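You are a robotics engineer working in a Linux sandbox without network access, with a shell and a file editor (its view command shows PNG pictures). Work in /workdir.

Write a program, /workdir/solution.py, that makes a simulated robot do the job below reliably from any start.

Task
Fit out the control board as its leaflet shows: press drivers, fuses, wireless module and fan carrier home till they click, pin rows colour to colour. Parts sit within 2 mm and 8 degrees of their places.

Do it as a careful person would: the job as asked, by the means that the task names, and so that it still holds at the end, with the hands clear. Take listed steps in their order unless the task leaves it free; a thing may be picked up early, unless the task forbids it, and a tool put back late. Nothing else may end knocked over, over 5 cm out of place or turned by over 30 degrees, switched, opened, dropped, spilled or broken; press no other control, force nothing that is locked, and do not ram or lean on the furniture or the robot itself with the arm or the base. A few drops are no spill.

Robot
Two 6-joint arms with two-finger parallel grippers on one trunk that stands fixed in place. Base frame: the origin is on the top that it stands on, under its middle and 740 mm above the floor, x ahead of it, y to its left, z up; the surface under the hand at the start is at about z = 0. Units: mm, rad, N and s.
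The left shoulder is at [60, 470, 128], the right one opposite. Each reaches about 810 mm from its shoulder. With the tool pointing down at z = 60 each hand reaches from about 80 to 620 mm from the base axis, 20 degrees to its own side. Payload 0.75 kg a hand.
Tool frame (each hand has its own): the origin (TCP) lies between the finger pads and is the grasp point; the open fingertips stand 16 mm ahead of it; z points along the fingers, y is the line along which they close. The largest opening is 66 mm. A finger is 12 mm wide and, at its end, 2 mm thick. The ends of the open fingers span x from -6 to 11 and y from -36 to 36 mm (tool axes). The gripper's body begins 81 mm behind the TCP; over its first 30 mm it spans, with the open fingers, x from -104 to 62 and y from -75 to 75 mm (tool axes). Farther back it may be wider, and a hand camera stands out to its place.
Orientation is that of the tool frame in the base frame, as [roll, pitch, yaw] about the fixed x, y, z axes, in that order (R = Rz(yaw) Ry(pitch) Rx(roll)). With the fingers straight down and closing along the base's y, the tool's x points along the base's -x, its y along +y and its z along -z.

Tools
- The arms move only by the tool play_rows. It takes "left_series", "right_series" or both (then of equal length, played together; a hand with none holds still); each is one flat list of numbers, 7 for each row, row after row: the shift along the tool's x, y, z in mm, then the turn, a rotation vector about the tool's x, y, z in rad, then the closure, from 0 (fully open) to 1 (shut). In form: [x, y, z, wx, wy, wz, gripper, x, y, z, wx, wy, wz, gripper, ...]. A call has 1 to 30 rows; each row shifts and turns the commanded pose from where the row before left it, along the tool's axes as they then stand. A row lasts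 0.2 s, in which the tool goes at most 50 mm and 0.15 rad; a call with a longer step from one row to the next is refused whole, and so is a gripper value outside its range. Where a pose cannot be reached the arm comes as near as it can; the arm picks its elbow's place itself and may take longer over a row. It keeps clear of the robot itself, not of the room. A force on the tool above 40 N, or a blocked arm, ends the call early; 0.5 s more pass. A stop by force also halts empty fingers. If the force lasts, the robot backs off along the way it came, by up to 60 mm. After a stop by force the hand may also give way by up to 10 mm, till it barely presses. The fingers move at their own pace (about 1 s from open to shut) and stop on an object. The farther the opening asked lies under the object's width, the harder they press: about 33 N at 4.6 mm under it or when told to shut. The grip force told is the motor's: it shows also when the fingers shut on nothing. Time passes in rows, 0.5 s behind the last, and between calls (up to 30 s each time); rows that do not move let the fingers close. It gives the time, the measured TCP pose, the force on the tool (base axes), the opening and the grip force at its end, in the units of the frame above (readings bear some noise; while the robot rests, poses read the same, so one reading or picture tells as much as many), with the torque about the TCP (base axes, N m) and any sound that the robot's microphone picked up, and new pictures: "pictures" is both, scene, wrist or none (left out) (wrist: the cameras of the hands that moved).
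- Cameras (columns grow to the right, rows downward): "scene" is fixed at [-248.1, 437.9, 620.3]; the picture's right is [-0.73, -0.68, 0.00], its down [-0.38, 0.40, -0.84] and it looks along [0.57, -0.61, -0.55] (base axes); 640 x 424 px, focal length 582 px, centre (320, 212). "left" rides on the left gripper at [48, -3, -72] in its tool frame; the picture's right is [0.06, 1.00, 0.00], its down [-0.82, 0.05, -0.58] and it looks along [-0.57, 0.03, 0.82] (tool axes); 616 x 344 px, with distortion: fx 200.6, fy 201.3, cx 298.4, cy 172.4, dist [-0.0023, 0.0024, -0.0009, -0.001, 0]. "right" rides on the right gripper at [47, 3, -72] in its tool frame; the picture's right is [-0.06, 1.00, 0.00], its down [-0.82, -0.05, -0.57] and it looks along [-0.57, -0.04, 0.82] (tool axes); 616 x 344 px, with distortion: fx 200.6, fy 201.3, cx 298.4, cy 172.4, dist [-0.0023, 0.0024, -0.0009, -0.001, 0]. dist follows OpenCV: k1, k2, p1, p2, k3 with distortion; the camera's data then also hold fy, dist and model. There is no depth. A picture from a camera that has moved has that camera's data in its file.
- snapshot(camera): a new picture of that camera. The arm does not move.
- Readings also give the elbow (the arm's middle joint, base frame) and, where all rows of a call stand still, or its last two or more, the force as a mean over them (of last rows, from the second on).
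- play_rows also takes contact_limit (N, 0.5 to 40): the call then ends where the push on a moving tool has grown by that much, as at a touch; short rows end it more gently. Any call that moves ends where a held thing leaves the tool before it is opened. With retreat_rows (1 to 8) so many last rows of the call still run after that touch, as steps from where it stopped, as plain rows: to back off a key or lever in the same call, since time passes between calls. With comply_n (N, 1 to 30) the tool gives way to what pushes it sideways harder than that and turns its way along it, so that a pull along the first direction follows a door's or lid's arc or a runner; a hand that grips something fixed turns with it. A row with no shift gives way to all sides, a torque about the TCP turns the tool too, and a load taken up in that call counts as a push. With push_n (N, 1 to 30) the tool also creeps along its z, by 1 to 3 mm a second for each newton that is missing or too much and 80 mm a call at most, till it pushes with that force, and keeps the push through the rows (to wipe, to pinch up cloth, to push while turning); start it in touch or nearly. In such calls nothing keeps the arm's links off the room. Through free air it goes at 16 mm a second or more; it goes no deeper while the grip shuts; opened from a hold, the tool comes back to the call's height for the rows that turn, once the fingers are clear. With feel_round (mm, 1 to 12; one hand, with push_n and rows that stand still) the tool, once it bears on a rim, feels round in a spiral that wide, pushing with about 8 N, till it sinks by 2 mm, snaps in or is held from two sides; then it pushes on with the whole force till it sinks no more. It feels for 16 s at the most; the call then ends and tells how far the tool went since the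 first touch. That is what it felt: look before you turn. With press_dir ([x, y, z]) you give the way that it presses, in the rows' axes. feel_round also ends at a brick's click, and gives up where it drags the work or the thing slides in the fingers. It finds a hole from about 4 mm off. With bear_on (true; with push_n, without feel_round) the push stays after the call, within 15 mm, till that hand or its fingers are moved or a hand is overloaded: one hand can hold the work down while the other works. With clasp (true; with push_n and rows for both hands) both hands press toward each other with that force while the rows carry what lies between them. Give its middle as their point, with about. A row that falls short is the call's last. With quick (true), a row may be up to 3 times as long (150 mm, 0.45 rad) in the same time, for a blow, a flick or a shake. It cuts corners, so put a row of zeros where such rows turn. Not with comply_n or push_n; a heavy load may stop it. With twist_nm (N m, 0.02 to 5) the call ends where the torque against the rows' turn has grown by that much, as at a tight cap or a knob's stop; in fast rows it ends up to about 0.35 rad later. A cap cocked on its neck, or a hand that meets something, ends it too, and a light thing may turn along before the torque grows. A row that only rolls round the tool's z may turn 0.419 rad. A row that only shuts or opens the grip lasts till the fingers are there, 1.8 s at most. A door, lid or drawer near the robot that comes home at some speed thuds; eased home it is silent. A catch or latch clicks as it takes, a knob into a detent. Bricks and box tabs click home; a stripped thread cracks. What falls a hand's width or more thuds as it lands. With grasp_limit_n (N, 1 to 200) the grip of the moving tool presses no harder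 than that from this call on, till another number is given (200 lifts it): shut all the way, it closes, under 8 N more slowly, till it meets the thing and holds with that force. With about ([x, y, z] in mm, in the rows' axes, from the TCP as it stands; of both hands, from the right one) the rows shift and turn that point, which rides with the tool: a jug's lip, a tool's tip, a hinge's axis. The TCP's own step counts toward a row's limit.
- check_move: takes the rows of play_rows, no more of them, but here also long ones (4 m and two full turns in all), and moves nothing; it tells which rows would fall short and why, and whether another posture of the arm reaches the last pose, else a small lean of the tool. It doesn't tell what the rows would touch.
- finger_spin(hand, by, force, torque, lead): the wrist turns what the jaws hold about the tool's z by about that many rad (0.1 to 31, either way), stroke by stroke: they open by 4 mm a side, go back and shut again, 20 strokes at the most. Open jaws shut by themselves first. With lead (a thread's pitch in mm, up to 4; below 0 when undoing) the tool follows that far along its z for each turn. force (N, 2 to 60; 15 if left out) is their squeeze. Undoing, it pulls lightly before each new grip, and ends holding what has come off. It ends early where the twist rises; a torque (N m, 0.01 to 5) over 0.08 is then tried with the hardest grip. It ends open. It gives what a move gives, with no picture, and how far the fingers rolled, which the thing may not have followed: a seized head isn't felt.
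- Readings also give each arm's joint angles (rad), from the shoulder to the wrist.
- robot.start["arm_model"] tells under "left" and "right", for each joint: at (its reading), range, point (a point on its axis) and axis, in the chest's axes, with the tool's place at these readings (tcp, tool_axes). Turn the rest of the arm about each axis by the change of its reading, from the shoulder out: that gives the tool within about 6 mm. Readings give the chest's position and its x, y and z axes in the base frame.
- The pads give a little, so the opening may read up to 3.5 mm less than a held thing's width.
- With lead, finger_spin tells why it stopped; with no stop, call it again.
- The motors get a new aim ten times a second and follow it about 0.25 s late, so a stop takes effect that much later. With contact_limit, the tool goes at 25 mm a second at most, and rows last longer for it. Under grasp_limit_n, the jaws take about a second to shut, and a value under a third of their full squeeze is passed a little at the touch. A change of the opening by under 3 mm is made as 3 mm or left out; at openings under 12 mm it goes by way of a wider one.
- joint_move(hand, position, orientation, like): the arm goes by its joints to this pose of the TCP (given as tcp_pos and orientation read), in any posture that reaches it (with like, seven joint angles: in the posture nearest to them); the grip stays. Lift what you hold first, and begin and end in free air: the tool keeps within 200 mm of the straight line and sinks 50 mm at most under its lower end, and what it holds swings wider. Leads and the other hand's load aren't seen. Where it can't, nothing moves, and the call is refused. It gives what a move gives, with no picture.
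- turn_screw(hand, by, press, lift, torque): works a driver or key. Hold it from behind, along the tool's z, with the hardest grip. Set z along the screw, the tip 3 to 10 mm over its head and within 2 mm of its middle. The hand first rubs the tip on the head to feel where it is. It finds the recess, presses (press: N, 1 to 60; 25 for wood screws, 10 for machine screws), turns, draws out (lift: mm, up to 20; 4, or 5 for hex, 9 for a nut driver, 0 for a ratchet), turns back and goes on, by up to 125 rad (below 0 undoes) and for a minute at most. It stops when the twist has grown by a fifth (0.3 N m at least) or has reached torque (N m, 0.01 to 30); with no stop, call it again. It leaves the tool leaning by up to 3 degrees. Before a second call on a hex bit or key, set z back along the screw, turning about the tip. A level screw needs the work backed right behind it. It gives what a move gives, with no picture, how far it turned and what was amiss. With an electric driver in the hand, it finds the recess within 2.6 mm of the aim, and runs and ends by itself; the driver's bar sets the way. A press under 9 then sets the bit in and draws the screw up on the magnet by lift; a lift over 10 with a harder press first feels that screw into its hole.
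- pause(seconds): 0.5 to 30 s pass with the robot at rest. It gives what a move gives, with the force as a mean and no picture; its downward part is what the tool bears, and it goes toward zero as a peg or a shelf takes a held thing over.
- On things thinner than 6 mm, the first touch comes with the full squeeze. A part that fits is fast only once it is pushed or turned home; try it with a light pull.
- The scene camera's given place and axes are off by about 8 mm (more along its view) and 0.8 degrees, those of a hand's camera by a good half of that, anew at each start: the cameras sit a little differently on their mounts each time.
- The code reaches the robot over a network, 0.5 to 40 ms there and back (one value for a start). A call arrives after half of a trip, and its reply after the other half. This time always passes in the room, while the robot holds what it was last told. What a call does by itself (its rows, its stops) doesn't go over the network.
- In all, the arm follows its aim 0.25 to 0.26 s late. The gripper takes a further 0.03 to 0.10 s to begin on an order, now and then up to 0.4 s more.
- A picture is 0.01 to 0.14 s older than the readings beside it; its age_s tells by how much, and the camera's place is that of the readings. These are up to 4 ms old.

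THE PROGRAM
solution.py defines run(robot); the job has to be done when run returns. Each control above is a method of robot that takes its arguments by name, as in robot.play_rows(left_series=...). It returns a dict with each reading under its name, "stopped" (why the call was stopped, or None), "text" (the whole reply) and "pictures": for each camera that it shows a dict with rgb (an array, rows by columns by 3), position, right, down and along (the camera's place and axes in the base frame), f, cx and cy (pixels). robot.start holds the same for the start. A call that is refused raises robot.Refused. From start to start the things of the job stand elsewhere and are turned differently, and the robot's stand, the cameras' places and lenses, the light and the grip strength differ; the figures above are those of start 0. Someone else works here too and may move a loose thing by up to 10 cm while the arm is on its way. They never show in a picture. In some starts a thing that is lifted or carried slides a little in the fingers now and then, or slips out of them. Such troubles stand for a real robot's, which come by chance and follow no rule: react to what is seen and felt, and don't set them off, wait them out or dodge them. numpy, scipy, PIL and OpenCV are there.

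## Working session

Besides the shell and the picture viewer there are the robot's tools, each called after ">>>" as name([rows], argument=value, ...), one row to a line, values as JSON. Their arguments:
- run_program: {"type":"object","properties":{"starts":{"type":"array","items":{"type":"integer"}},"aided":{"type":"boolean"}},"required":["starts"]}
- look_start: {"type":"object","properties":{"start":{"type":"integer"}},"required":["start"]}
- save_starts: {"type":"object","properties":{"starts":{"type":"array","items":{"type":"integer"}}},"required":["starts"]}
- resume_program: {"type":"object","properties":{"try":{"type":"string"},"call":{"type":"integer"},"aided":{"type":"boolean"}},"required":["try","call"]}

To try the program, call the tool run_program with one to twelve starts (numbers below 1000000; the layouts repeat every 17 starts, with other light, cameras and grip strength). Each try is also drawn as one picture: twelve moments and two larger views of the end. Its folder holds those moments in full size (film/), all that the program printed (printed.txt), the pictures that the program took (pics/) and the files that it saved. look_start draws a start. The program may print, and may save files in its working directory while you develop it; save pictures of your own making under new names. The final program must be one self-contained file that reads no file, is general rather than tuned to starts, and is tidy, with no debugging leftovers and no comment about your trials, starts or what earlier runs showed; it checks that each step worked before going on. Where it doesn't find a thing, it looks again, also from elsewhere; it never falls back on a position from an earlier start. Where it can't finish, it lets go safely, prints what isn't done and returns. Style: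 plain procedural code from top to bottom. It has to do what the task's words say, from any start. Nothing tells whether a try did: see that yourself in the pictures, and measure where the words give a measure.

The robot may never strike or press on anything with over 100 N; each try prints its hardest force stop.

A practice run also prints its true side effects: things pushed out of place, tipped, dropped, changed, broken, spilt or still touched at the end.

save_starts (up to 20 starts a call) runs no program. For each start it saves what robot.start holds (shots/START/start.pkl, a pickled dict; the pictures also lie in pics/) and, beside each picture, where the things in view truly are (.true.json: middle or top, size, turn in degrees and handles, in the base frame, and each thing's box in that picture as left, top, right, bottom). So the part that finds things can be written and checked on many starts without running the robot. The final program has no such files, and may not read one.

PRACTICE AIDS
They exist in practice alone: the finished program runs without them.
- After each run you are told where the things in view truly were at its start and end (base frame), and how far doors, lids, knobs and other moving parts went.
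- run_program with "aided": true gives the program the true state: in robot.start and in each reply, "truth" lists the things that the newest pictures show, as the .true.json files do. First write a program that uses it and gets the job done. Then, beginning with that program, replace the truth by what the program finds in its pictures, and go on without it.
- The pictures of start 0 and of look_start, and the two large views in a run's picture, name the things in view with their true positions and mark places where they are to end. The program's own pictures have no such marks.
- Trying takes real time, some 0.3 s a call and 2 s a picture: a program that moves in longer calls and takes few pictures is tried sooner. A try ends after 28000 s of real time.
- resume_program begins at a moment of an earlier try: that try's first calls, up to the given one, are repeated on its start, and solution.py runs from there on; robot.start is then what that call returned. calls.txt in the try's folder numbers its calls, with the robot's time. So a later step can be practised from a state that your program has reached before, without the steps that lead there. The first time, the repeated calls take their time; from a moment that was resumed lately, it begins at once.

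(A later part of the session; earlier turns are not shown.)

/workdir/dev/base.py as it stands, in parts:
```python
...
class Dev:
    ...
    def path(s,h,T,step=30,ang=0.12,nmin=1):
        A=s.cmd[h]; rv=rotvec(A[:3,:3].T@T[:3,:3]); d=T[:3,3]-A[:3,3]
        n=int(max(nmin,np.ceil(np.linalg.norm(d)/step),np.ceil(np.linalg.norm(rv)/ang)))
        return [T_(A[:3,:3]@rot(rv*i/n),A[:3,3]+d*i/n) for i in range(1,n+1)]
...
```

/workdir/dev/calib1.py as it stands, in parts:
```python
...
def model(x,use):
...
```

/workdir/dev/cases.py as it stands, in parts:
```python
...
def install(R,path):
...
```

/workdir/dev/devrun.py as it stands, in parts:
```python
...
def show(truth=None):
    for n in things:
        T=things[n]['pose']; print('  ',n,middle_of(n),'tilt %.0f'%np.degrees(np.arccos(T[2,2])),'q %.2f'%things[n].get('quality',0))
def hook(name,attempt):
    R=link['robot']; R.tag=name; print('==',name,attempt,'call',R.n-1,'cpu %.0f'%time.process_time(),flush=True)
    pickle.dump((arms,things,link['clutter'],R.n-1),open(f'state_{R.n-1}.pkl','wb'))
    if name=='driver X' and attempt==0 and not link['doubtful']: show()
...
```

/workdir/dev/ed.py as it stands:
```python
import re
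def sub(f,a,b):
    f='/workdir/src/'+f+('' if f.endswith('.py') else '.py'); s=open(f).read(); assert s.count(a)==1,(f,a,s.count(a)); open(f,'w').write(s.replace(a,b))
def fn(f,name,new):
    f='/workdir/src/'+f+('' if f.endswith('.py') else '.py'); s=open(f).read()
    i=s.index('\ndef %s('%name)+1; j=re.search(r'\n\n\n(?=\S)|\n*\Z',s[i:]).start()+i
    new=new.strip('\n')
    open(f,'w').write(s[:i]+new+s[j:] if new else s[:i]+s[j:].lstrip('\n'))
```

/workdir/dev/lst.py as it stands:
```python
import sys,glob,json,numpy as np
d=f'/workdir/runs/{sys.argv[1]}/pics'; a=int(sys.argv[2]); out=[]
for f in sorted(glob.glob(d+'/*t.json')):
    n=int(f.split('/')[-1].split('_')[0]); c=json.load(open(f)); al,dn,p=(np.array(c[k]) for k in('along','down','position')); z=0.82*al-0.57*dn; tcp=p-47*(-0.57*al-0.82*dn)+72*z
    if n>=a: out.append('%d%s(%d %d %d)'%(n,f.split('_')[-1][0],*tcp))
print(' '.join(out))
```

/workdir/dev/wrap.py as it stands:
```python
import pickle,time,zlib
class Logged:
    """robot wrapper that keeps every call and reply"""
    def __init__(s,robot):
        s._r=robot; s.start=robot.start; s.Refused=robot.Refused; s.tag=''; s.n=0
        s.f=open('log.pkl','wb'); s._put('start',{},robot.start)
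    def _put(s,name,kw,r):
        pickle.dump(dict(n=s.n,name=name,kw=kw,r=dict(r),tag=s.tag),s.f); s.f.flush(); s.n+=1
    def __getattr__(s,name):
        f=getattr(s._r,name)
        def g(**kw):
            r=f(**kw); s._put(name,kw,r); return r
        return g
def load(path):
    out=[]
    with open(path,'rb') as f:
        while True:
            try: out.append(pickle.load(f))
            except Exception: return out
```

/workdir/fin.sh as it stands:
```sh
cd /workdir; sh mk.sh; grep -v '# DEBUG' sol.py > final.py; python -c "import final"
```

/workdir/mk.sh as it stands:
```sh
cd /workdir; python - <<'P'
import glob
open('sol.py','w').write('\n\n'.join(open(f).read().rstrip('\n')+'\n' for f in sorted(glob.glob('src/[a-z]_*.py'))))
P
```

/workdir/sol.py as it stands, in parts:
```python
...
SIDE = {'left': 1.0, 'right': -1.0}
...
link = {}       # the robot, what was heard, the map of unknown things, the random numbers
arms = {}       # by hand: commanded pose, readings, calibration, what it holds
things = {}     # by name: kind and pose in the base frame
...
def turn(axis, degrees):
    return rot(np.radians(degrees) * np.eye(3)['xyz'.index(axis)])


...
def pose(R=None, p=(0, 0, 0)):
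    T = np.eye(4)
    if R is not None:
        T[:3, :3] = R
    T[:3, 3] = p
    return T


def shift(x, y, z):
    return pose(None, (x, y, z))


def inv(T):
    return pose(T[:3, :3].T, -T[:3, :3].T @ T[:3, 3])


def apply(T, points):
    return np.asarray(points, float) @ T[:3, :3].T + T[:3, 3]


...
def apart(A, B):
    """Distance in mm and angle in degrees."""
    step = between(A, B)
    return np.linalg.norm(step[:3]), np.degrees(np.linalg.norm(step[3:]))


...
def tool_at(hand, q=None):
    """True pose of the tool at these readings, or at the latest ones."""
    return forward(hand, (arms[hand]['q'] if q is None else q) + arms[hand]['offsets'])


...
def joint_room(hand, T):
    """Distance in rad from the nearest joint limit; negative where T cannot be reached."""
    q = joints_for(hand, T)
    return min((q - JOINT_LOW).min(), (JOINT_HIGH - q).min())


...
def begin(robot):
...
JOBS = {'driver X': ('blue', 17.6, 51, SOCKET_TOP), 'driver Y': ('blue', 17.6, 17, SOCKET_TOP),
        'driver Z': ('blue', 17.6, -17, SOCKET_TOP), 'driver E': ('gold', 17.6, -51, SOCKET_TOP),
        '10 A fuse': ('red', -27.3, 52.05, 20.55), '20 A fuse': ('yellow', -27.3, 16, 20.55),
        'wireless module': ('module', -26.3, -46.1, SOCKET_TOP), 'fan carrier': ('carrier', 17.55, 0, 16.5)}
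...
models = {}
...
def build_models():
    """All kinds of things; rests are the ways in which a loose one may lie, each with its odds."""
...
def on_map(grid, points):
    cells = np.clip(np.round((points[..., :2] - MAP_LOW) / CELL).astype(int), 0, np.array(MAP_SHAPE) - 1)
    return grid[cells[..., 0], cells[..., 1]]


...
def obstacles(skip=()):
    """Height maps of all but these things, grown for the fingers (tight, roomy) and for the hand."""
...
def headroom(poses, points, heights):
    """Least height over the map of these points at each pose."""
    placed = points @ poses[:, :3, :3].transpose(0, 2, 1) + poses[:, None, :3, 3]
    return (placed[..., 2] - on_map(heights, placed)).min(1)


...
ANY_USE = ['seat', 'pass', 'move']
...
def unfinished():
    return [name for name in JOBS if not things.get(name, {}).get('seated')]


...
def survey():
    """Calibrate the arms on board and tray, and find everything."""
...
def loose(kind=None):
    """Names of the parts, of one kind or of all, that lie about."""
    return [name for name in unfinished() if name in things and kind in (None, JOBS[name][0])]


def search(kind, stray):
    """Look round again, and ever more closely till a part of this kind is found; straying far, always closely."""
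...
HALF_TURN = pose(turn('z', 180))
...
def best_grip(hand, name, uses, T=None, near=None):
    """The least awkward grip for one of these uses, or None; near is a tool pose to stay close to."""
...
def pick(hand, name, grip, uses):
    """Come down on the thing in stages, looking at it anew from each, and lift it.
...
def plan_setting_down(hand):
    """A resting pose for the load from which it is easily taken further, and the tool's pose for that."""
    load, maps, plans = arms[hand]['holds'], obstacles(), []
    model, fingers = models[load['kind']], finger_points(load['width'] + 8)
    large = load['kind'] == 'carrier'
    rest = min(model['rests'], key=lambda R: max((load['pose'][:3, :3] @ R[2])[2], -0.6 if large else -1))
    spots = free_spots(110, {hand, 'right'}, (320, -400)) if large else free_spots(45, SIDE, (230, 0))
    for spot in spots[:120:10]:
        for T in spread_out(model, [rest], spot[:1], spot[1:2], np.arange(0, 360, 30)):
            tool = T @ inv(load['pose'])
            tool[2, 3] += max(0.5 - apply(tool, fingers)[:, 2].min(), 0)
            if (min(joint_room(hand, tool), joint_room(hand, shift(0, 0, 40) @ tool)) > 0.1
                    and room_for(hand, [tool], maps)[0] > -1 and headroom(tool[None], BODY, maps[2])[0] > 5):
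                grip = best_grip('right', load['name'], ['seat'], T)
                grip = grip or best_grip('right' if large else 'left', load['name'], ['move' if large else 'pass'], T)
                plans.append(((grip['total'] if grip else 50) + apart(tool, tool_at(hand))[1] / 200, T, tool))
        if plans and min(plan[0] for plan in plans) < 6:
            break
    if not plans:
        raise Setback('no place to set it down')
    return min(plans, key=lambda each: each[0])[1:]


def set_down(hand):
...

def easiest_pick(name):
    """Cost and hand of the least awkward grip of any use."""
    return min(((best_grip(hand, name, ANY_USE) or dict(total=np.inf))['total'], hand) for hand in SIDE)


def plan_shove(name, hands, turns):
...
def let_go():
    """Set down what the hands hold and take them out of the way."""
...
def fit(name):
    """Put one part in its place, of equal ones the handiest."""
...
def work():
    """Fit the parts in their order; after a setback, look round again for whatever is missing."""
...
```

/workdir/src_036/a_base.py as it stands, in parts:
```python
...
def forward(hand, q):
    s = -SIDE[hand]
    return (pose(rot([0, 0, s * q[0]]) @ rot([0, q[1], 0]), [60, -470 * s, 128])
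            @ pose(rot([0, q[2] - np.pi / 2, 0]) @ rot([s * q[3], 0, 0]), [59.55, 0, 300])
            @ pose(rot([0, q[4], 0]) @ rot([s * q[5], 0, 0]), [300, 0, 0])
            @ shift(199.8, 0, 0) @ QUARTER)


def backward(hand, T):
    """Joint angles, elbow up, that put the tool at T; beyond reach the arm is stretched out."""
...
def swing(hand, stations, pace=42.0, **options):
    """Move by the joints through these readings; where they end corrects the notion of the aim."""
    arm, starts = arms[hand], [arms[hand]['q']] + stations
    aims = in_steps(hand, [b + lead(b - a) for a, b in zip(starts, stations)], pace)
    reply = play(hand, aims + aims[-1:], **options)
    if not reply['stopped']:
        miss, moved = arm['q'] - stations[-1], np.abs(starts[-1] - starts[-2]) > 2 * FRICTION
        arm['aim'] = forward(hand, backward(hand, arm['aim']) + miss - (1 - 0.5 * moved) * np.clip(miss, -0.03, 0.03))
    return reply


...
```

```bash
cd /workdir; grep -v "^   load\|^   board\|^   sure\|^   offered\|^   now\|^   push\|STOPPED right stopped in row 5\|^   carrier" runs/049_start3441/dev.txt | cut -c1-150 | sed -n 1,50p
```

```text
== driver Z 0 call 0 cpu 6
   grip left move 2 9.8 5 [ 0.61 -0.17 -0.77] [551. 100.  23.]
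   relocate driver Z [-16.3  -2.3  11.4 -86.7   0.  143.6] -1.31
driver Z: the driver Z is not where it was
== driver Z 1 call 4 cpu 7
   grip left seat 0 0.0 5 [ 0.    0.01 -1.  ] [169. -50.  55.]
   relocate fan carrier [ 0.2 -2.5  0.2  0.2  0.  -0.3] 0.71
   grip left seat 0 0.0 5 [ 0.    0.01 -1.  ] [169. -48.  55.]
   relocate fan carrier [-0.2 -0.2  0.1  0.  -0.   0. ] 0.71
   at [-0.3   0.    0.06 -0.   -0.01  0.  ] [-4.6 17.9 -2.6]
   gap left 39.1 39.8 29.6 [-4.3 15.  -0.7]
   set down left [235.  45.   8.] [-0. -0. -1.]
   relocate fan carrier [-0.4  0.8  1.1 -0.2  0.2 -0.1] 0.72
driver Z: it is not to be seen
== driver Z 2 call 48 cpu 55
   grip left pass 0 3.5 5 [ 0. -0. -1.] [164. -12.  19.]
   relocate driver Z [-2.5 -0.8  1.3 -0.  -0.4 -0. ] 0.54
   grip left pass 0 3.5 5 [ 0. -0. -1.] [165. -10.  20.]
   relocate driver Z [-0.1 -0.   0.1 -0.   0.1  0. ] 0.55
   at [ 0.67 -1.37 -0.85 -0.   -0.    0.  ] [ 1.7 -5.6  2.8]
   gap left 19.0 20.3 30.3 [-1.1  0.9  2.3]
   gap right 9.2 11.2 29.9 [-1.5  2.1  3.8]
   over [-0.21  0.97  6.85  0.14  0.13 -0.18]
   HEARD ['heard: snap']
== driver E 0 call 95 cpu 71
   grip left pass 0 3.5 5 [ 0.  0. -1.] [451. 108.  20.]
   relocate driver E [-0.1  0.2 -0.2  0.   0.3 -0. ] 0.63
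   grip left pass 0 3.6 5 [-0. -0. -1.] [451. 109.  20.]
   relocate driver E [-0.1 -0.1 -0.4  0.  -0.1 -0. ] 0.63
   at [-0.8  -0.47  0.85  0.   -0.   -0.  ] [-13.2  10.9  -1.6]
   gap left 19.0 20.3 30.4 [-12.2  10.3  -0.1]
   gap right 9.2 11.2 29.8 [-3.3 -5.6 -0.2]
   over [-0.93 -0.1   6.46  0.02  0.14 -0.11]
   HEARD ['heard: snap']
== 10 A fuse 0 call 128 cpu 75
10 A fuse: it is not to be seen
== 10 A fuse 1 call 154 cpu 124
   grip left seat 0 0.0 5 [-0.02  0.01 -1.  ] [236.  46.  56.]
   relocate fan carrier [-0.9 -0.2 -0.1  0.4  1.1  0. ] 0.71
   grip left seat 0 0.3 5 [ 0.  0. -1.] [236.  47.  56.]
   relocate fan carrier [0.2 0.1 0.1 0.1 0.2 0.1] 0.7
   at [ 0.13  0.63  0.31  0.    0.   -0.  ] [ 1.2 -4.2  4.9]
   gap left 39.1 39.8 29.8 [ 1.3 -5.   9.2]
   set down left [130. -75.   8.] [-0. -0. -1.]
   relocate fan carrier [ 0.5 -0.  -0.   0.   0.2  0.4] 0.68
10 A fuse: it is not to be seen
== 10 A fuse 2 call 198 cpu 176
   grip left pass 1 6.5 5 [ 0. -0. -1.] [227.  -9.  16.]
   relocate 10 A fuse [-0.  -0.2  1.5 -0.  -0.4  0. ] 0.72
   grip left pass 1 6.5 5 [ 0. -0. -1.] [227.  -7.  16.]
```

```bash
cd /workdir/dev; python - <<'P'
from ed import *
sub('h_work.py',"""                plans.append(((grip['total'] if grip else 50) + apart(tool, tool_at(hand))[1] / 200, T, tool))
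""","""                covers = large and on_map(maps[1], apply(T, model['points'])).max() > 1
                plans.append(((grip['total'] if grip else 50) + 15 * covers + apart(tool, tool_at(hand))[1] / 200, T, tool))
""")
fn('h_work.py','easiest_pick','''def easiest_pick(name):
    """Cost and hand of the least awkward grip of any use; the carrier has more room on the right."""
    costs = {hand: (best_grip(hand, name, ANY_USE) or dict(total=np.inf))['total'] for hand in SIDE}
    return min((costs['left'] + 4 * (name == 'fan carrier'), 'left'), (costs['right'], 'right'))
''')
P
cd /workdir; sh mk.sh; grep -n "def easiest_pick" -B3 -A8 sol.py; awk 'length>127' sol.py | grep -v DEBUG
```

```text
1727-    relocate(load['name'], [release(hand)])
1728-
1729-
1730:def easiest_pick(name):
1731-    """Cost and hand of the least awkward grip of any use; the carrier has more room on the right."""
1732-    costs = {hand: (best_grip(hand, name, ANY_USE) or dict(total=np.inf))['total'] for hand in SIDE}
1733-    return min((costs['left'] + 4 * (name == 'fan carrier'), 'left'), (costs['right'], 'right'))
1734-
1735-
1736-def plan_shove(name, hands, turns):
1737-    """Hand, first tool pose and stroke with which the shut fingers push a part to where it is easier to grip."""
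1738-    T, model, middle = things[name]['pose'], model_of(name), middle_of(name)
```

>>> resume_program(try="047_start3441", call=159, aided=true)

```text
start 3441: the program ran to its end; ended at 1088 s after 249 calls; force stops 0; side effects: none; picture: runs/050_start3441/film.png
truly, at the start (base frame, mm): blue motor driver middle [556.0, 102.0, 7.0], turned -119.0 degrees; blue motor driver middle [338.0, 7.0, 7.0], turned 152.0 degrees; blue motor driver middle [242.0, -64.0, 7.0], turned 18.0 degrees; gold motor driver middle [456.0, 108.0, 7.0], turned -19.0 degrees; red fuse middle [226.0, -15.0, 3.0], turned 170.0 degrees; yellow fuse middle [209.0, 185.0, 3.0], turned -82.0 degrees; wireless module middle [461.0, -135.0, 7.0], turned -12.0 degrees; fan carrier middle [171.0, -46.0, 24.0], turned 86.0 degrees; spare gear middle [331.0, 284.0, 25.0], turned -90.0 degrees; board leaflet middle [614.0, -158.0, 133.0], turned -87.0 degrees; stripped gear middle [331.0, 463.0, 68.0], turned -84.0 degrees; extruder cover middle [331.0, 474.0, 85.0], turned -90.0 degrees
truly, at the end (base frame, mm): red fuse middle [304.0, -74.0, 23.0], turned 90.0 degrees; yellow fuse middle [304.0, -110.0, 23.0], turned 90.0 degrees; wireless module middle [305.0, -172.0, 21.0], turned -90.0 degrees; fan carrier middle [349.0, -126.0, 33.0], turned -90.0 degrees; cover nut middle [331.0, 429.0, 97.0], turned -90.0 degrees; extruder cover middle [331.0, 474.0, 85.0], turned -90.0 degrees; spare gear middle [331.0, 284.0, 25.0], turned -90.0 degrees; stripped gear middle [331.0, 463.0, 68.0], turned -84.0 degrees; cover nut middle [331.0, 519.0, 97.0], turned -90.0 degrees
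```

```bash
cd /workdir; grep -v "^   load\|^   board\|^   sure\|^   offered\|^   now\|^   push\|STOPPED right stopped in row 5\|^   carrier" runs/050_start3441/dev.txt | cut -c1-150 | sed -n 4,14p; cat >> dev/devrun.py <<'P'
def hiding(robot):
    """practice only: sets the carrier down over a part and forgets that part"""
    so=sys.stdout; sys.stdout=open('dev.txt','w',buffering=1)
    import cases; R=Logged(robot); cases.install(R,'cases.pkl'); link['hook']=hook
    begin(R); build_models(); survey(); show(); rng=np.random.default_rng(int(abs(robot.start['left_tcp_pos'][0])*1000))
    best=None
    for name in loose():
        if name=='fan carrier': continue
        kept=things.pop(name); car=things.pop('fan carrier'); maps=obstacles(); things['fan carrier']=car
        p=apply(kept['pose'],models[kept['kind']]['middle'])
        for yaw in range(0,360,10):
            for along in (-45,-35,35,45,0):
                T=pose(turn('z',yaw),[p[0],p[1],models['carrier']['pins']])@shift(0,along,0)
                g=best_grip('right','fan carrier',['seat'],T)
                clear=headroom(T[None],models['carrier']['points'],maps[1])[0]
                if g and clear>-1:
                    c=g['total']+rng.uniform(0,6)+3*(along==0)
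                    if best is None or c<best[0]: best=(c,name,T)
        things[name]=kept
    print('HIDE',best and (best[1],best[2][:3,3]))
    if best:
        _,name,T=best; plan=sol.plan_setting_down
        def fixed(hand):
            opts=[(U,U@inv(arms[hand]['holds']['pose'])) for U in (T,T@HALF_TURN)]
            return max(opts,key=lambda e:joint_room(hand,e[1]))
        sol.plan_setting_down=fixed
        try:
            pick('right','fan carrier',best_grip('right','fan carrier',['seat']),['seat']); set_down('right'); del things[name]
        except Setback as e: print('HIDE FAILED',e)
        sol.plan_setting_down=plan; let_go()
    work(); let_go(); print('unfinished',unfinished()); sys.stdout=so
P
cat > solution.py <<'P'
import sys; sys.path[:0]=['/workdir','/workdir/dev']
import devrun
def run(robot): devrun.hiding(robot)
P
```

```text
driver Z: the driver Z is not where it was
== driver Z 1 call 4 cpu 7
   grip right seat 0 0.0 5 [-0.  0. -1.] [170. -43.  56.]
   relocate fan carrier [ 0.5 -0.6  0.1  0.2  0.1 -0.2] 0.7
   grip right seat 0 0.0 5 [-0.  0. -1.] [170. -42.  56.]
   relocate fan carrier [ 0.4  0.4  0.1  0.1 -0.1  0.1] 0.71
   at [ 0.42 -0.1   0.14  0.   -0.   -0.  ] [0.7 2.7 4.4]
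   gap right 39.1 39.8 29.8 [1.  4.3 9.4]
   set down right [ 325. -390.    8.] [ 0.  0. -1.]
   relocate fan carrier [ 0.1 -0.6  2.4 -0.5 -0.9 -0.3] 0.7
driver Z: it is not to be seen
```

>>> run_program(starts=[3444,3446,3448,3450], aided=true)

```text
start 3444: the program ran to its end; ended at 778 s after 330 calls; force stops 0; side effects: none; picture: runs/051_start3444/film.png
truly, at the start (base frame, mm): blue motor driver middle [175.0, -140.0, 7.0], turned -111.0 degrees; blue motor driver middle [442.0, -158.0, 7.0], turned 15.0 degrees; blue motor driver middle [459.0, 51.0, 7.0], turned 95.0 degrees; gold motor driver middle [151.0, -20.0, 7.0], turned -89.0 degrees; red fuse middle [242.0, -54.0, 3.0], turned -50.0 degrees; yellow fuse middle [236.0, 6.0, 3.0], turned 95.0 degrees; wireless module middle [424.0, -41.0, 7.0], turned 65.0 degrees; fan carrier middle [322.0, -360.0, 24.0], turned -167.0 degrees; spare gear middle [331.0, 284.0, 25.0], turned -90.0 degrees; board leaflet middle [594.0, -47.0, 133.0], turned -88.0 degrees
truly, at the end (base frame, mm): red fuse middle [304.0, -74.0, 23.0], turned 90.0 degrees; yellow fuse middle [304.0, -110.0, 23.0], turned 90.0 degrees; wireless module middle [305.0, -172.0, 21.0], turned -90.0 degrees; fan carrier middle [349.0, -126.0, 32.0], turned -90.0 degrees

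start 3446: the program ran to its end; ended at 718 s after 332 calls; force stops 0; side effects: none; picture: runs/051_start3446/film.png
truly, at the start (base frame, mm): blue motor driver middle [471.0, -138.0, 7.0], turned 65.0 degrees; blue motor driver middle [451.0, 173.0, 7.0], turned -91.0 degrees; blue motor driver middle [378.0, -46.0, 7.0], turned 168.0 degrees; gold motor driver middle [264.0, 34.0, 7.0], turned 134.0 degrees; yellow fuse middle [499.0, 107.0, 3.0], turned -137.0 degrees; wireless module middle [435.0, -226.0, 7.0], turned 77.0 degrees; fan carrier middle [202.0, -187.0, 24.0], turned -60.0 degrees; spare gear middle [331.0, 234.0, 25.0], turned -90.0 degrees; board leaflet middle [615.0, -245.0, 133.0], turned -87.0 degrees; cover nut middle [331.0, 379.0, 97.0], turned -90.0 degrees; extruder cover middle [331.0, 424.0, 85.0], turned -90.0 degrees
truly, at the end (base frame, mm): red fuse middle [304.0, -124.0, 23.0], turned 90.0 degrees; yellow fuse middle [304.0, -160.0, 23.0], turned 90.0 degrees; wireless module middle [305.0, -222.0, 21.0], turned -90.0 degrees; fan carrier middle [349.0, -176.0, 32.0], turned -90.0 degrees; cover nut middle [331.0, 379.0, 97.0], turned -90.0 degrees; extruder cover middle [331.0, 424.0, 85.0], turned -90.0 degrees; stripped gear middle [331.0, 413.0, 68.0], turned -84.0 degrees; cover nut middle [331.0, 469.0, 97.0], turned -90.0 degrees; board leaflet middle [615.0, -245.0, 133.0], turned -87.0 degrees

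start 3448: the program ran to its end; ended at 946 s after 374 calls; force stops 0; side effects: none; picture: runs/051_start3448/film.png
truly, at the start (base frame, mm): blue motor driver middle [266.0, -71.0, 11.0], turned 80.0 degrees; blue motor driver middle [404.0, -138.0, 7.0], turned 44.0 degrees; blue motor driver middle [372.0, -233.0, 7.0], turned 102.0 degrees; gold motor driver middle [286.0, -35.0, 17.0], turned -39.0 degrees; red fuse middle [149.0, -277.0, 3.0], turned -147.0 degrees; yellow fuse middle [379.0, 21.0, 3.0], turned -108.0 degrees; wireless module middle [117.0, -219.0, 7.0], turned 51.0 degrees; fan carrier middle [333.0, -482.0, 24.0], turned -91.0 degrees; cover nut middle [281.0, 419.0, 97.0], turned -90.0 degrees; extruder cover middle [281.0, 374.0, 85.0], turned -90.0 degrees; stripped gear middle [281.0, 363.0, 68.0], turned -84.0 degrees; cover nut middle [281.0, 329.0, 97.0], turned -90.0 degrees; extruder leaflet middle [585.0, 374.0, 133.0], turned -90.0 degrees; board leaflet middle [557.0, -237.0, 133.0], turned -84.0 degrees; spare gear middle [281.0, 184.0, 25.0], turned -90.0 degrees
truly, at the end (base frame, mm): red fuse middle [254.0, -174.0, 23.0], turned 90.0 degrees; yellow fuse middle [254.0, -210.0, 23.0], turned 90.0 degrees; wireless module middle [255.0, -272.0, 21.0], turned -89.0 degrees; fan carrier middle [300.0, -226.0, 33.0], turned -90.0 degrees; cover nut middle [281.0, 329.0, 97.0], turned -90.0 degrees; extruder cover middle [281.0, 374.0, 85.0], turned -90.0 degrees; cover nut middle [281.0, 419.0, 97.0], turned -90.0 degrees; stripped gear middle [281.0, 363.0, 68.0], turned -84.0 degrees; spare gear middle [281.0, 184.0, 25.0], turned -90.0 degrees; board leaflet middle [557.0, -237.0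, 133.0], turned -84.0 degrees; extruder leaflet middle [585.0, 374.0, 133.0], turned -90.0 degrees

start 3450: the program ran to its end; ended at 1049 s after 370 calls; force stops 1, the hardest at 43 N; side effects: none; picture: runs/051_start3450/film.png
truly, at the start (base frame, mm): blue motor driver middle [38.0, 129.0, 7.0], turned 55.0 degrees; blue motor driver middle [395.0, 241.0, 7.0], turned 172.0 degrees; blue motor driver middle [197.0, 53.0, 7.0], turned -159.0 degrees; gold motor driver middle [449.0, 182.0, 7.0], turned 177.0 degrees; red fuse middle [359.0, -32.0, 3.0], turned 31.0 degrees; yellow fuse middle [368.0, 74.0, 3.0], turned -116.0 degrees; wireless module middle [379.0, -116.0, 7.0], turned -30.0 degrees; fan carrier middle [292.0, -217.0, 24.0], turned -19.0 degrees; board leaflet middle [534.0, -212.0, 133.0], turned -90.0 degrees; spare gear middle [281.0, 234.0, 25.0], turned -90.0 degrees; cover nut middle [281.0, 378.0, 97.0], turned -90.0 degrees; extruder cover middle [281.0, 424.0, 85.0], turned -90.0 degrees; stripped gear middle [281.0, 413.0, 68.0], turned -84.0 degrees; cover nut middle [281.0, 468.0, 97.0], turned -90.0 degrees; extruder leaflet middle [585.0, 424.0, 133.0], turned -90.0 degrees
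truly, at the end (base frame, mm): red fuse middle [254.0, -124.0, 23.0], turned 90.0 degrees; yellow fuse middle [254.0, -161.0, 23.0], turned 90.0 degrees; wireless module middle [255.0, -223.0, 21.0], turned -90.0 degrees; fan carrier middle [299.0, -176.0, 32.0], turned -90.0 degrees; cover nut middle [281.0, 378.0, 97.0], turned -90.0 degrees; extruder cover middle [281.0, 424.0, 85.0], turned -90.0 degrees; stripped gear middle [281.0, 413.0, 68.0], turned -84.0 degrees; cover nut middle [281.0, 468.0, 97.0], turned -90.0 degrees; spare gear middle [281.0, 234.0, 25.0], turned -90.0 degrees; board leaflet middle [534.0, -212.0, 133.0], turned -90.0 degrees; extruder leaflet middle [585.0, 424.0, 133.0], turned -90.0 degrees
```

```bash
cd /workdir; for s in 3444 3446 3448 3450; do echo "## $s"; grep "^HIDE\|^==\|set down\|^[a-z0-9].*: \|unfinished\|passed its limit" runs/051_start$s/dev.txt | cut -c1-110 | tr '\n' ';' | sed 's/ cpu [0-9]*//g; s/   */ /g'; echo; done; grep -B7 -A6 "passed its limit" runs/051_start3450/dev.txt | cut -c1-160
```

```text
## 3444
HIDE ('driver X', array([ 164.26, -173.59, 8. ])); set down right [ 164. -174. 8.] [-0. -0.01 -1. ];== driver X 0 call 38; set down right [200. 60. 9.] [-0. 0. -1.];== driver Y 0 call 86; set down left [205. 55. 9.] [-0.01 -0.19 -0.98];== driver Z 0 call 131; set down right [208. 65. 9.] [ 0.1 0.16 -0.98];== driver E 0 call 187;== 10 A fuse 0 call 220;== 20 A fuse 0 call 247;== wireless module 0 call 276;== fan carrier 0 call 302;== fan carrier 0 call 311;unfinished [];
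## 3446
HIDE ('wireless module', array([ 431.19, -191.67, 8. ])); set down right [ 431. -192. 8.] [ 0. -0. -1.];== driver X 0 call 39;== driver Y 0 call 72;== driver Z 0 call 107; set down right [ 310. -405. 8.] [ 0. -0.01 -1. ]; set down right [220. -5. 9.] [-0. 0.2 -0.98];== driver E 0 call 175;== 10 A fuse 0 call 213;== 20 A fuse 0 call 245;== wireless module 0 call 278;== fan carrier 0 call 313;unfinished [];
## 3448
HIDE ('wireless module', array([ 135.86, -258.11, 8. ])); set down right [ 136. -258. 8.] [-0. 0. -1.];== driver X 0 call 42; set down right [178. -5. 9.] [-0. 0. -1.];== driver Y 0 call 86;== driver Z 0 call 122;driver Z: the driver Z is not where it was;== driver Z 1 call 126; set down right [172. -5. 9.] [ 0.21 0.36 -0.91];== driver E 0 call 186;== 10 A fuse 0 call 224; set down right [ 355. -435. 8.] [ 0. -0. -1.]; set down right [176. -3. 2.] [ 0. -0. -1.];== 20 A fuse 0 call 279;== wireless module 0 call 307;== fan carrier 0 call 358;unfinished [];
## 3450
HIDE ('10 A fuse', array([358.91, 13.72, 8. ])); set down right [359. 14. 8.] [ 0. 0. -1.];== driver X 0 call 39;driver X: the driver X is not where it was;== driver X 1 call 42;== driver Y 0 call 82;== driver Z 0 call 114;== driver E 0 call 143;== 10 A fuse 0 call 176;10 A fuse: it is not to be seen;== 10 A fuse 1 call 207; set down right [ 325. -405. 8.] [ 0. -0.01 -1. ];10 A fuse: it is not to be seen;== 10 A fuse 2 call 249;== 20 A fuse 0 call 295;== wireless module 0 call 326;== fan carrier 0 call 345; STOPPED right stopped in row 5 (right hand): the force on the tool passed its limit at 43 N (the readings a;== fan carrier 0 call 352;unfinished [];
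   board [ 0.4  -0.63 -0.01 -0.    0.   -0.06]
   over [-0.6  -0.16  7.06 -0.36  0.03  0.03]
   HEARD ['heard: snap']
   STOPPED right stopped in row 5 (right hand): it sank and bears again, or is held from two sides; the commanded pose is now the measured one 24.1 [ 0.3 -0.4  
   push 20 ['ch: [0.3, 0.2, -5.6]'] [ 0.3 -0.4  3.1] 24.1
   now [ 0.53 -0.1  -1.17 -0.27 -0.5  -0.02]
== fan carrier 0 call 345 cpu 223
   STOPPED right stopped in row 5 (right hand): the force on the tool passed its limit at 43 N (the readings are from after the stop); the commanded pose is now
   push 15 [] [-0.2 -1.1  4.9] 4.5
   pressed on wireless module [ 0.8  1.2 -0.9]
== fan carrier 0 call 352 cpu 223
   grip right seat 0 0.0 5 [-0.  0. -1.] [ 322. -400.   56.]
   relocate fan carrier [-0.4  0.2  0.3  0.2 -0.1  0.1] 0.74
   grip right seat 0 0.0 5 [-0. -0. -1.] [ 322. -401.   56.]
```

```bash
cd /workdir; sh fin.sh && cp final.py solution.py && cp final.py final_052.py; diff final_045.py final.py
```

```text
1696c1696,1697
<                 plans.append(((grip['total'] if grip else 50) + apart(tool, tool_at(hand))[1] / 200, T, tool))
---
>                 covers = large and on_map(maps[1], apply(T, model['points'])).max() > 1
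>                 plans.append(((grip['total'] if grip else 50) + 15 * covers + apart(tool, tool_at(hand))[1] / 200, T, tool))
1715,1716c1716,1718
<     """Cost and hand of the least awkward grip of any use."""
<     return min(((best_grip(hand, name, ANY_USE) or dict(total=np.inf))['total'], hand) for hand in SIDE)
---
>     """Cost and hand of the least awkward grip of any use; the carrier has more room on the right."""
>     costs = {hand: (best_grip(hand, name, ANY_USE) or dict(total=np.inf))['total'] for hand in SIDE}
>     return min((costs['left'] + 4 * (name == 'fan carrier'), 'left'), (costs['right'], 'right'))
1772a1775,1780
> def uncover():
>     """Take the carrier, under whose bridge a part may be hidden, to another place."""
>     link['clutter'] = np.maximum(link['clutter'], np.minimum(height_map(['fan carrier']), 20))
>     shift_aside('fan carrier')
> 
> 
2029a2038,2039
>             if attempt in (1, 4) and not loose(kind) and loose('carrier'):
>                 uncover()
```

>>> run_program(starts=[3451,3452,3453,3454,3455,3456])

```text
start 3451: the program ran to its end; ended at 730 s after 311 calls; force stops 0; side effects: none; picture: runs/052_start3451/film.png
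truly, at the start (base frame, mm): blue motor driver middle [349.0, 172.0, 7.0], turned 131.0 degrees; blue motor driver middle [338.0, 102.0, 12.0], turned 83.0 degrees; blue motor driver middle [422.0, 72.0, 7.0], turned 20.0 degrees; gold motor driver middle [379.0, -125.0, 7.0], turned 155.0 degrees; red fuse middle [151.0, 50.0, 3.0], turned 58.0 degrees; yellow fuse middle [380.0, 122.0, 3.0], turned -27.0 degrees; wireless module middle [369.0, -2.0, 7.0], turned -88.0 degrees; fan carrier middle [307.0, -359.0, 24.0], turned 28.0 degrees; spare gear middle [281.0, 234.0, 25.0], turned -90.0 degrees; cover nut middle [281.0, 379.0, 97.0], turned -90.0 degrees; extruder cover middle [281.0, 424.0, 85.0], turned -90.0 degrees; stripped gear middle [281.0, 413.0, 68.0], turned -84.0 degrees; board leaflet middle [568.0, -166.0, 133.0], turned -87.0 degrees; extruder leaflet middle [585.0, 424.0, 133.0], turned -90.0 degrees
truly, at the end (base frame, mm): red fuse middle [254.0, -124.0, 23.0], turned 90.0 degrees; yellow fuse middle [254.0, -160.0, 23.0], turned 90.0 degrees; wireless module middle [255.0, -222.0, 21.0], turned -90.0 degrees; fan carrier middle [299.0, -176.0, 32.0], turned 90.0 degrees; cover nut middle [281.0, 469.0, 97.0], turned -90.0 degrees; extruder leaflet middle [585.0, 424.0, 133.0], turned -90.0 degrees; board leaflet middle [568.0, -166.0, 133.0], turned -87.0 degrees
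driver E: the driver E is not where it was
all parts are home

start 3452: the program ran to its end; ended at 645 s after 289 calls; force stops 0; side effects: none; picture: runs/052_start3452/film.png
truly, at the start (base frame, mm): blue motor driver middle [153.0, 74.0, 7.0], turned -175.0 degrees; blue motor driver middle [376.0, -240.0, 7.0], turned -145.0 degrees; blue motor driver middle [175.0, -58.0, 7.0], turned -100.0 degrees; gold motor driver middle [369.0, -97.0, 7.0], turned 141.0 degrees; red fuse middle [388.0, 113.0, 3.0], turned 90.0 degrees; yellow fuse middle [431.0, 187.0, 3.0], turned 172.0 degrees; wireless module middle [201.0, 28.0, 7.0], turned 84.0 degrees; fan carrier middle [143.0, -232.0, 24.0], turned -48.0 degrees; spare gear middle [281.0, 234.0, 25.0], turned -90.0 degrees; board leaflet middle [547.0, -138.0, 133.0], turned -99.0 degrees; cover nut middle [281.0, 379.0, 97.0], turned -90.0 degrees; extruder cover middle [281.0, 424.0, 85.0], turned -90.0 degrees; stripped gear middle [281.0, 413.0, 68.0], turned -84.0 degrees; cover nut middle [281.0, 469.0, 97.0], turned -90.0 degrees; extruder leaflet middle [585.0, 424.0, 133.0], turned -90.0 degrees
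truly, at the end (base frame, mm): blue motor driver middle [299.0, -159.0, 25.0], turned -90.0 degrees; blue motor driver middle [300.0, -193.0, 26.0], turned -90.0 degrees; blue motor driver middle [299.0, -125.0, 25.0], turned -90.0 degrees; gold motor driver middle [299.0, -227.0, 25.0], turned -90.0 degrees; red fuse middle [254.0, -124.0, 23.0], turned 90.0 degrees; yellow fuse middle [254.0, -160.0, 23.0], turned 90.0 degrees; wireless module middle [256.0, -222.0, 21.0], turned -90.0 degrees; fan carrier middle [298.0, -176.0, 33.0], turned 90.0 degrees; cover nut middle [281.0, 379.0, 97.0], turned -90.0 degrees; extruder cover middle [281.0, 424.0, 85.0], turned -90.0 degrees; stripped gear middle [281.0, 413.0, 68.0], turned -84.0 degrees; cover nut middle [281.0, 469.0, 97.0], turned -90.0 degrees; spare gear middle [281.0, 234.0, 25.0], turned -90.0 degrees; extruder leaflet middle [585.0, 424.0, 133.0], turned -90.0 degrees; board leaflet middle [547.0, -138.0, 133.0], turned -99.0 degrees
all parts are home

start 3453: the program ran to its end; ended at 749 s after 342 calls; force stops 0; side effects: none; picture: runs/052_start3453/film.png
truly, at the start (base frame, mm): blue motor driver middle [190.0, 152.0, 7.0], turned 27.0 degrees; blue motor driver middle [252.0, -21.0, 7.0], turned 129.0 degrees; blue motor driver middle [438.0, 158.0, 7.0], turned -90.0 degrees; gold motor driver middle [438.0, -160.0, 7.0], turned 92.0 degrees; red fuse middle [464.0, -89.0, 3.0], turned -102.0 degrees; yellow fuse middle [200.0, -76.0, 3.0], turned -41.0 degrees; wireless module middle [430.0, 102.0, 7.0], turned 123.0 degrees; fan carrier middle [386.0, -299.0, 24.0], turned -124.0 degrees; spare gear middle [331.0, 284.0, 25.0], turned -90.0 degrees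; cover nut middle [331.0, 428.0, 97.0], turned -90.0 degrees; board leaflet middle [615.0, -104.0, 133.0], turned -94.0 degrees; stripped gear middle [331.0, 463.0, 68.0], turned -84.0 degrees; extruder cover middle [331.0, 474.0, 85.0], turned -90.0 degrees; cover nut middle [331.0, 518.0, 97.0], turned -90.0 degrees
truly, at the end (base frame, mm): blue motor driver middle [349.0, -109.0, 26.0], turned -90.0 degrees; blue motor driver middle [349.0, -143.0, 26.0], turned -91.0 degrees; blue motor driver middle [349.0, -75.0, 26.0], turned -91.0 degrees; gold motor driver middle [349.0, -177.0, 26.0], turned -91.0 degrees; red fuse middle [304.0, -75.0, 23.0], turned 90.0 degrees; yellow fuse middle [304.0, -110.0, 23.0], turned 90.0 degrees; wireless module middle [305.0, -172.0, 21.0], turned -90.0 degrees; fan carrier middle [349.0, -126.0, 32.0], turned -90.0 degrees; cover nut middle [331.0, 428.0, 97.0], turned -90.0 degrees; extruder cover middle [331.0, 474.0, 85.0], turned -90.0 degrees; spare gear middle [331.0, 284.0, 25.0], turned -90.0 degrees; stripped gear middle [331.0, 463.0, 68.0], turned -84.0 degrees; cover nut middle [331.0, 518.0, 97.0], turned -90.0 degrees
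wireless module: it slipped from the right hand
all parts are home

start 3454: the program ran to its end; ended at 1033 s after 384 calls; force stops 0; side effects: none; picture: runs/052_start3454/film.png
truly, at the start (base frame, mm): blue motor driver middle [413.0, 16.0, 7.0], turned 66.0 degrees; blue motor driver middle [152.0, 54.0, 7.0], turned -49.0 degrees; blue motor driver middle [411.0, 101.0, 7.0], turned 135.0 degrees; gold motor driver middle [137.0, -88.0, 7.0], turned 76.0 degrees; red fuse middle [206.0, 170.0, 3.0], turned 74.0 degrees; yellow fuse middle [311.0, -69.0, 9.0], turned 42.0 degrees; wireless module middle [336.0, 10.0, 11.0], turned 126.0 degrees; fan carrier middle [387.0, -164.0, 24.0], turned -73.0 degrees; spare gear middle [281.0, 234.0, 25.0], turned -90.0 degrees; cover nut middle [281.0, 379.0, 97.0], turned -90.0 degrees; extruder cover middle [281.0, 424.0, 85.0], turned -90.0 degrees; stripped gear middle [281.0, 413.0, 68.0], turned -84.0 degrees; board leaflet middle [570.0, -143.0, 133.0], turned -88.0 degrees; extruder leaflet middle [585.0, 424.0, 133.0], turned -90.0 degrees
truly, at the end (base frame, mm): blue motor driver middle [299.0, -159.0, 25.0], turned -90.0 degrees; red fuse middle [254.0, -124.0, 23.0], turned 90.0 degrees; yellow fuse middle [254.0, -160.0, 23.0], turned -90.0 degrees; wireless module middle [255.0, -222.0, 21.0], turned -90.0 degrees; fan carrier middle [299.0, -176.0, 32.0], turned 90.0 degrees; extruder cover middle [281.0, 424.0, 85.0], turned -90.0 degrees; stripped gear middle [281.0, 413.0, 68.0], turned -84.0 degrees; spare gear middle [281.0, 234.0, 25.0], turned -90.0 degrees; extruder leaflet middle [585.0, 424.0, 133.0], turned -90.0 degrees; board leaflet middle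 [570.0, -143.0, 133.0], turned -88.0 degrees
driver X: the driver X is not where it was
driver E: the left hand did not get there
wireless module: the grip missed
wireless module: the wireless module is not where it was
all parts are home

start 3455: the program ran to its end; ended at 798 s after 354 calls; force stops 0; side effects: none; picture: runs/052_start3455/film.png
truly, at the start (base frame, mm): blue motor driver middle [224.0, 124.0, 7.0], turned -169.0 degrees; blue motor driver middle [211.0, -82.0, 7.0], turned -87.0 degrees; blue motor driver middle [301.0, -241.0, 10.0], turned -63.0 degrees; gold motor driver middle [420.0, -204.0, 7.0], turned 97.0 degrees; red fuse middle [391.0, -65.0, 4.0], turned 91.0 degrees; yellow fuse middle [383.0, -8.0, 3.0], turned -173.0 degrees; wireless module middle [430.0, 216.0, 7.0], turned -149.0 degrees; fan carrier middle [158.0, -245.0, 24.0], turned 114.0 degrees; spare gear middle [331.0, 284.0, 25.0], turned -90.0 degrees; cover nut middle [331.0, 429.0, 97.0], turned -90.0 degrees; board leaflet middle [601.0, -43.0, 133.0], turned -93.0 degrees; stripped gear middle [331.0, 463.0, 68.0], turned -84.0 degrees; extruder cover middle [331.0, 474.0, 85.0], turned -90.0 degrees; cover nut middle [331.0, 519.0, 97.0], turned -90.0 degrees
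truly, at the end (base frame, mm): red fuse middle [304.0, -74.0, 23.0], turned 90.0 degrees; yellow fuse middle [304.0, -110.0, 23.0], turned -90.0 degrees; wireless module middle [305.0, -172.0, 21.0], turned -89.0 degrees; fan carrier middle [348.0, -126.0, 33.0], turned -90.0 degrees; cover nut middle [331.0, 429.0, 97.0], turned -90.0 degrees; extruder cover middle [331.0, 474.0, 85.0], turned -90.0 degrees; spare gear middle [331.0, 284.0, 25.0], turned -90.0 degrees; stripped gear middle [331.0, 463.0, 68.0], turned -84.0 degrees
driver X: the left hand did not get there
20 A fuse: the left hand did not get there
wireless module: it sits badly in the fingers
all parts are home

start 3456: the program ran to its end; ended at 718 s after 321 calls; force stops 0; side effects: none; picture: runs/052_start3456/film.png
truly, at the start (base frame, mm): blue motor driver middle [350.0, -179.0, 7.0], turned -157.0 degrees; blue motor driver middle [173.0, 37.0, 7.0], turned -45.0 degrees; blue motor driver middle [234.0, -213.0, 11.0], turned 134.0 degrees; gold motor driver middle [350.0, -24.0, 7.0], turned 121.0 degrees; red fuse middle [397.0, -123.0, 3.0], turned -89.0 degrees; yellow fuse middle [154.0, -166.0, 3.0], turned 91.0 degrees; wireless module middle [392.0, 210.0, 7.0], turned -77.0 degrees; fan carrier middle [291.0, -353.0, 24.0], turned 30.0 degrees; spare gear middle [281.0, 284.0, 25.0], turned -90.0 degrees; board leaflet middle [546.0, -166.0, 133.0], turned -83.0 degrees
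truly, at the end (base frame, mm): blue motor driver middle [299.0, -109.0, 25.0], turned -90.0 degrees; blue motor driver middle [299.0, -75.0, 25.0], turned -90.0 degrees; red fuse middle [254.0, -74.0, 23.0], turned 90.0 degrees; yellow fuse middle [254.0, -110.0, 23.0], turned 90.0 degrees; wireless module middle [255.0, -172.0, 21.0], turned -90.0 degrees; fan carrier middle [299.0, -126.0, 32.0], turned 90.0 degrees; board leaflet middle [546.0, -166.0, 133.0], turned -83.0 degrees
all parts are home
```

```bash
cd /workdir; grep -c "did not get there" runs/0[2-5]*/dev.txt runs/0[2-5]*/printed.txt | grep -v ":0"; cd dev; python lst.py 052_start3455 30 | cut -c1-500; echo; python lst.py 052_start3455 255 | cut -c1-900; echo;  python lst.py 052_start3454 180 | cut -c1-700; ls /workdir/runs/052_start3455/pics | head -5; cat /workdir/runs/052_start3455/pics/003_left.json
```

```text
runs/024_start22/dev.txt:1
runs/046_start3437/printed.txt:1
runs/052_start3454/printed.txt:1
runs/052_start3455/printed.txt:2
30l(334 135 98) 32l(329 100 99) 33l(334 103 98) 37r(388 -111 83) 38r(376 -64 81) 40r(404 -61 47) 41r(384 -65 47) 60r(240 3 47) 62l(191 -89 53) 64l(209 -88 82) 65l(208 -85 37) 66l(208 -84 31) 70l(189 -90 54) 71l(207 -87 80) 72l(207 -86 40) 74l(208 -87 47) 78l(188 48 63) 80r(225 -10 108) 81r(213 15 88) 90l(198 77 83) 91r(210 29 78) 95r(341 -74 79) 96r(343 -74 62) 104r(342 -74 73) 106l(218 134 52) 107l(231 120 83) 109l(229 120 48) 113l(186 50 61) 114r(224 -10 108) 116r(216 13 89) 122l(197 78 78) 12

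258l(247 31 81) 259r(252 -9 73) 261r(300 -69 76) 262r(299 -71 58) 271r(299 -71 71) 273l(392 -5 39) 275l(381 -12 74) 276l(378 -9 25) 277l(379 -10 25) 280l(393 -2 45) 283l(381 -14 80) 284l(380 -10 32) 285l(380 -10 33) 286l(381 -12 39) 290l(237 3 68) 291r(269 -47 115) 292r(260 -24 95) 298l(250 26 88) 299r(256 -12 82) 301r(300 -105 72) 302r(301 -105 54) 310r(298 -107 70) 313l(420 223 52) 314l(428 211 85) 315l(429 209 48) 330l(218 -6 48) 332r(209 17 46) 335r(219 0 81) 336r(219 0 86) 337r(218 1 56) 344l(238 41 73) 345r(251 -6 73) 352r(225 1 52) 354r(220 -19 54) 355r(224 1 90) 356r(223 0 54) 364l(246 34 76) 365r(253 -11 70) 367r(302 -173 74) 369r(301 -174 57) 377r(302 -175 68) 383r(108 -267 98) 384r(152 -245 121) 385r(153 -246 83) 392r(344 -120 97) 393r(345 -120 78) 398r(343 -123 95)

181l(216 94 176) 182l(285 436 173) 183l(301 198 168) 184l(285 283 169) 185l(404 155 167) 187l(356 -27 166) 189r(202 -34 170) 190r(323 -329 166) 191r(314 -231 170) 192r(301 -234 175) 195r(401 -150 166) 197l(155 -90 57) 199l(128 -102 80) 200l(129 -96 34) 201l(128 -97 38) 202l(128 -99 43) 212l(192 6 65) 214r(202 -72 77) 215r(198 -41 67) 219l(203 28 91) 220r(194 -24 62) 223r(295 -221 76) 224r(296 -220 60) 232r(297 -221 75) 234l(209 185 55) 235l(198 163 80) 236l(199 166 44) 246l(197 6 74) 247r(215 -47 109) 248r(207 -27 86) 256l(207 31 92) 257r(199 -15 74) 259r(246 -113 73) 261r(246 -114 59) 270r(246 -114 72) 272l(220 94 172) 273l(284 436 170) 274l(302 197 166) 275l(285 286 167) 277l(405 154 169) 
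000_left.json
000_left.png
000_right.json
000_right.png
000_scene.json
{"position": [201.7, 101.0, 247.1], "right": [-0.0599, 0.9978, 0.028], "down": [0.9641, 0.0506, 0.2607], "along": [0.2587, 0.0426, -0.965], "f": 200.6, "cx": 298.4, "cy": 172.4, "fy": 201.3, "dist": [-0.0023, 0.0024, -0.0009, -0.001, 0], "model": "radial", "age_s": 0.02}
```

```bash
cd /workdir/dev; python - <<'P'
from ed import *
sub('a_base.py',"""        arm['aim'] = forward(hand, backward(hand, arm['aim']) + miss""","""        if link.get('verbose'): print('   swing', hand, tool_at(hand)[:3, 3].round(), 'way', (1000 * (starts[-1] - starts[-2])[:3]).round(), 'miss', (1000 * miss).round())  # DEBUG
        arm['aim'] = forward(hand, backward(hand, arm['aim']) + miss""")
P
cat >> devrun.py <<'P'
def first_part(robot,count=1):
    so=sys.stdout; sys.stdout=open('dev.txt','w',buffering=1)
    R=Logged(robot); link['hook']=hook; begin(R); build_models(); link['verbose']=True; survey()
    for name in list(JOBS)[:count]:
        for k in range(3):
            hook(name,k+1)
            try: fit(name); break
            except Setback as e:
                print(name,e); let_go(); search(JOBS[name][0],0)
    sys.stdout=so
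P
cd /workdir; sh mk.sh; cat > solution.py <<'P'
import sys; sys.path[:0]=['/workdir','/workdir/dev']
import devrun
def run(robot): devrun.first_part(robot,2)
P
```

```text
(no output)
```

>>> run_program(starts=[3455,3437], aided=true)

```text
start 3455: the program ran to its end; ended at 244 s after 90 calls; force stops 0; side effects: none; picture: runs/053_start3455/film.png
truly, at the start (base frame, mm): blue motor driver middle [224.0, 124.0, 7.0], turned -169.0 degrees; blue motor driver middle [211.0, -82.0, 7.0], turned -87.0 degrees; blue motor driver middle [301.0, -241.0, 10.0], turned -63.0 degrees; gold motor driver middle [420.0, -204.0, 7.0], turned 97.0 degrees; red fuse middle [391.0, -65.0, 4.0], turned 91.0 degrees; yellow fuse middle [383.0, -8.0, 3.0], turned -173.0 degrees; wireless module middle [430.0, 216.0, 7.0], turned -149.0 degrees; fan carrier middle [158.0, -245.0, 24.0], turned 114.0 degrees; spare gear middle [331.0, 284.0, 25.0], turned -90.0 degrees; cover nut middle [331.0, 429.0, 97.0], turned -90.0 degrees; board leaflet middle [601.0, -43.0, 133.0], turned -93.0 degrees; stripped gear middle [331.0, 463.0, 68.0], turned -84.0 degrees; extruder cover middle [331.0, 474.0, 85.0], turned -90.0 degrees; cover nut middle [331.0, 519.0, 97.0], turned -90.0 degrees
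truly, at the end (base frame, mm): blue motor driver middle [349.0, -109.0, 25.0], turned -89.0 degrees; blue motor driver middle [349.0, -75.0, 26.0], turned -90.0 degrees; blue motor driver middle [301.0, -241.0, 10.0], turned -63.0 degrees; red fuse middle [391.0, -65.0, 4.0], turned 91.0 degrees; yellow fuse middle [383.0, -8.0, 3.0], turned -173.0 degrees; wireless module middle [430.0, 216.0, 7.0], turned -149.0 degrees; fan carrier middle [158.0, -245.0, 24.0], turned 114.0 degrees; cover nut middle [331.0, 429.0, 97.0], turned -90.0 degrees; extruder cover middle [331.0, 474.0, 85.0], turned -90.0 degrees; spare gear middle [331.0, 284.0, 25.0], turned -90.0 degrees; stripped gear middle [331.0, 463.0, 68.0], turned -84.0 degrees; board leaflet middle [601.0, -43.0, 133.0], turned -93.0 degrees

start 3437: the program ran to its end; ended at 249 s after 84 calls; force stops 0; side effects: none; picture: runs/053_start3437/film.png
truly, at the start (base frame, mm): blue motor driver middle [413.0, 15.0, 7.0], turned 66.0 degrees; blue motor driver middle [152.0, 54.0, 7.0], turned -49.0 degrees; blue motor driver middle [411.0, 101.0, 7.0], turned 135.0 degrees; gold motor driver middle [137.0, -88.0, 7.0], turned 76.0 degrees; red fuse middle [206.0, 170.0, 3.0], turned 74.0 degrees; yellow fuse middle [311.0, -69.0, 9.0], turned 42.0 degrees; wireless module middle [336.0, 10.0, 11.0], turned 126.0 degrees; fan carrier middle [387.0, -164.0, 24.0], turned -73.0 degrees; spare gear middle [281.0, 234.0, 25.0], turned -90.0 degrees; board leaflet middle [570.0, -143.0, 133.0], turned -88.0 degrees; extruder leaflet middle [585.0, 424.0, 133.0], turned -90.0 degrees
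truly, at the end (base frame, mm): blue motor driver middle [299.0, -159.0, 26.0], turned -90.0 degrees; blue motor driver middle [299.0, -125.0, 25.0], turned -90.0 degrees; blue motor driver middle [411.0, 101.0, 7.0], turned 135.0 degrees; gold motor driver middle [137.0, -88.0, 7.0], turned 76.0 degrees; red fuse middle [206.0, 170.0, 3.0], turned 74.0 degrees; yellow fuse middle [311.0, -69.0, 9.0], turned 42.0 degrees; wireless module middle [336.0, 10.0, 11.0], turned 126.0 degrees; fan carrier middle [387.0, -164.0, 24.0], turned -73.0 degrees; cover nut middle [281.0, 378.0, 97.0], turned -90.0 degrees; extruder cover middle [281.0, 424.0, 85.0], turned -90.0 degrees; spare gear middle [281.0, 234.0, 25.0], turned -90.0 degrees; board leaflet middle [570.0, -143.0, 133.0], turned -88.0 degrees; extruder leaflet middle [585.0, 424.0, 133.0], turned -90.0 degrees
```

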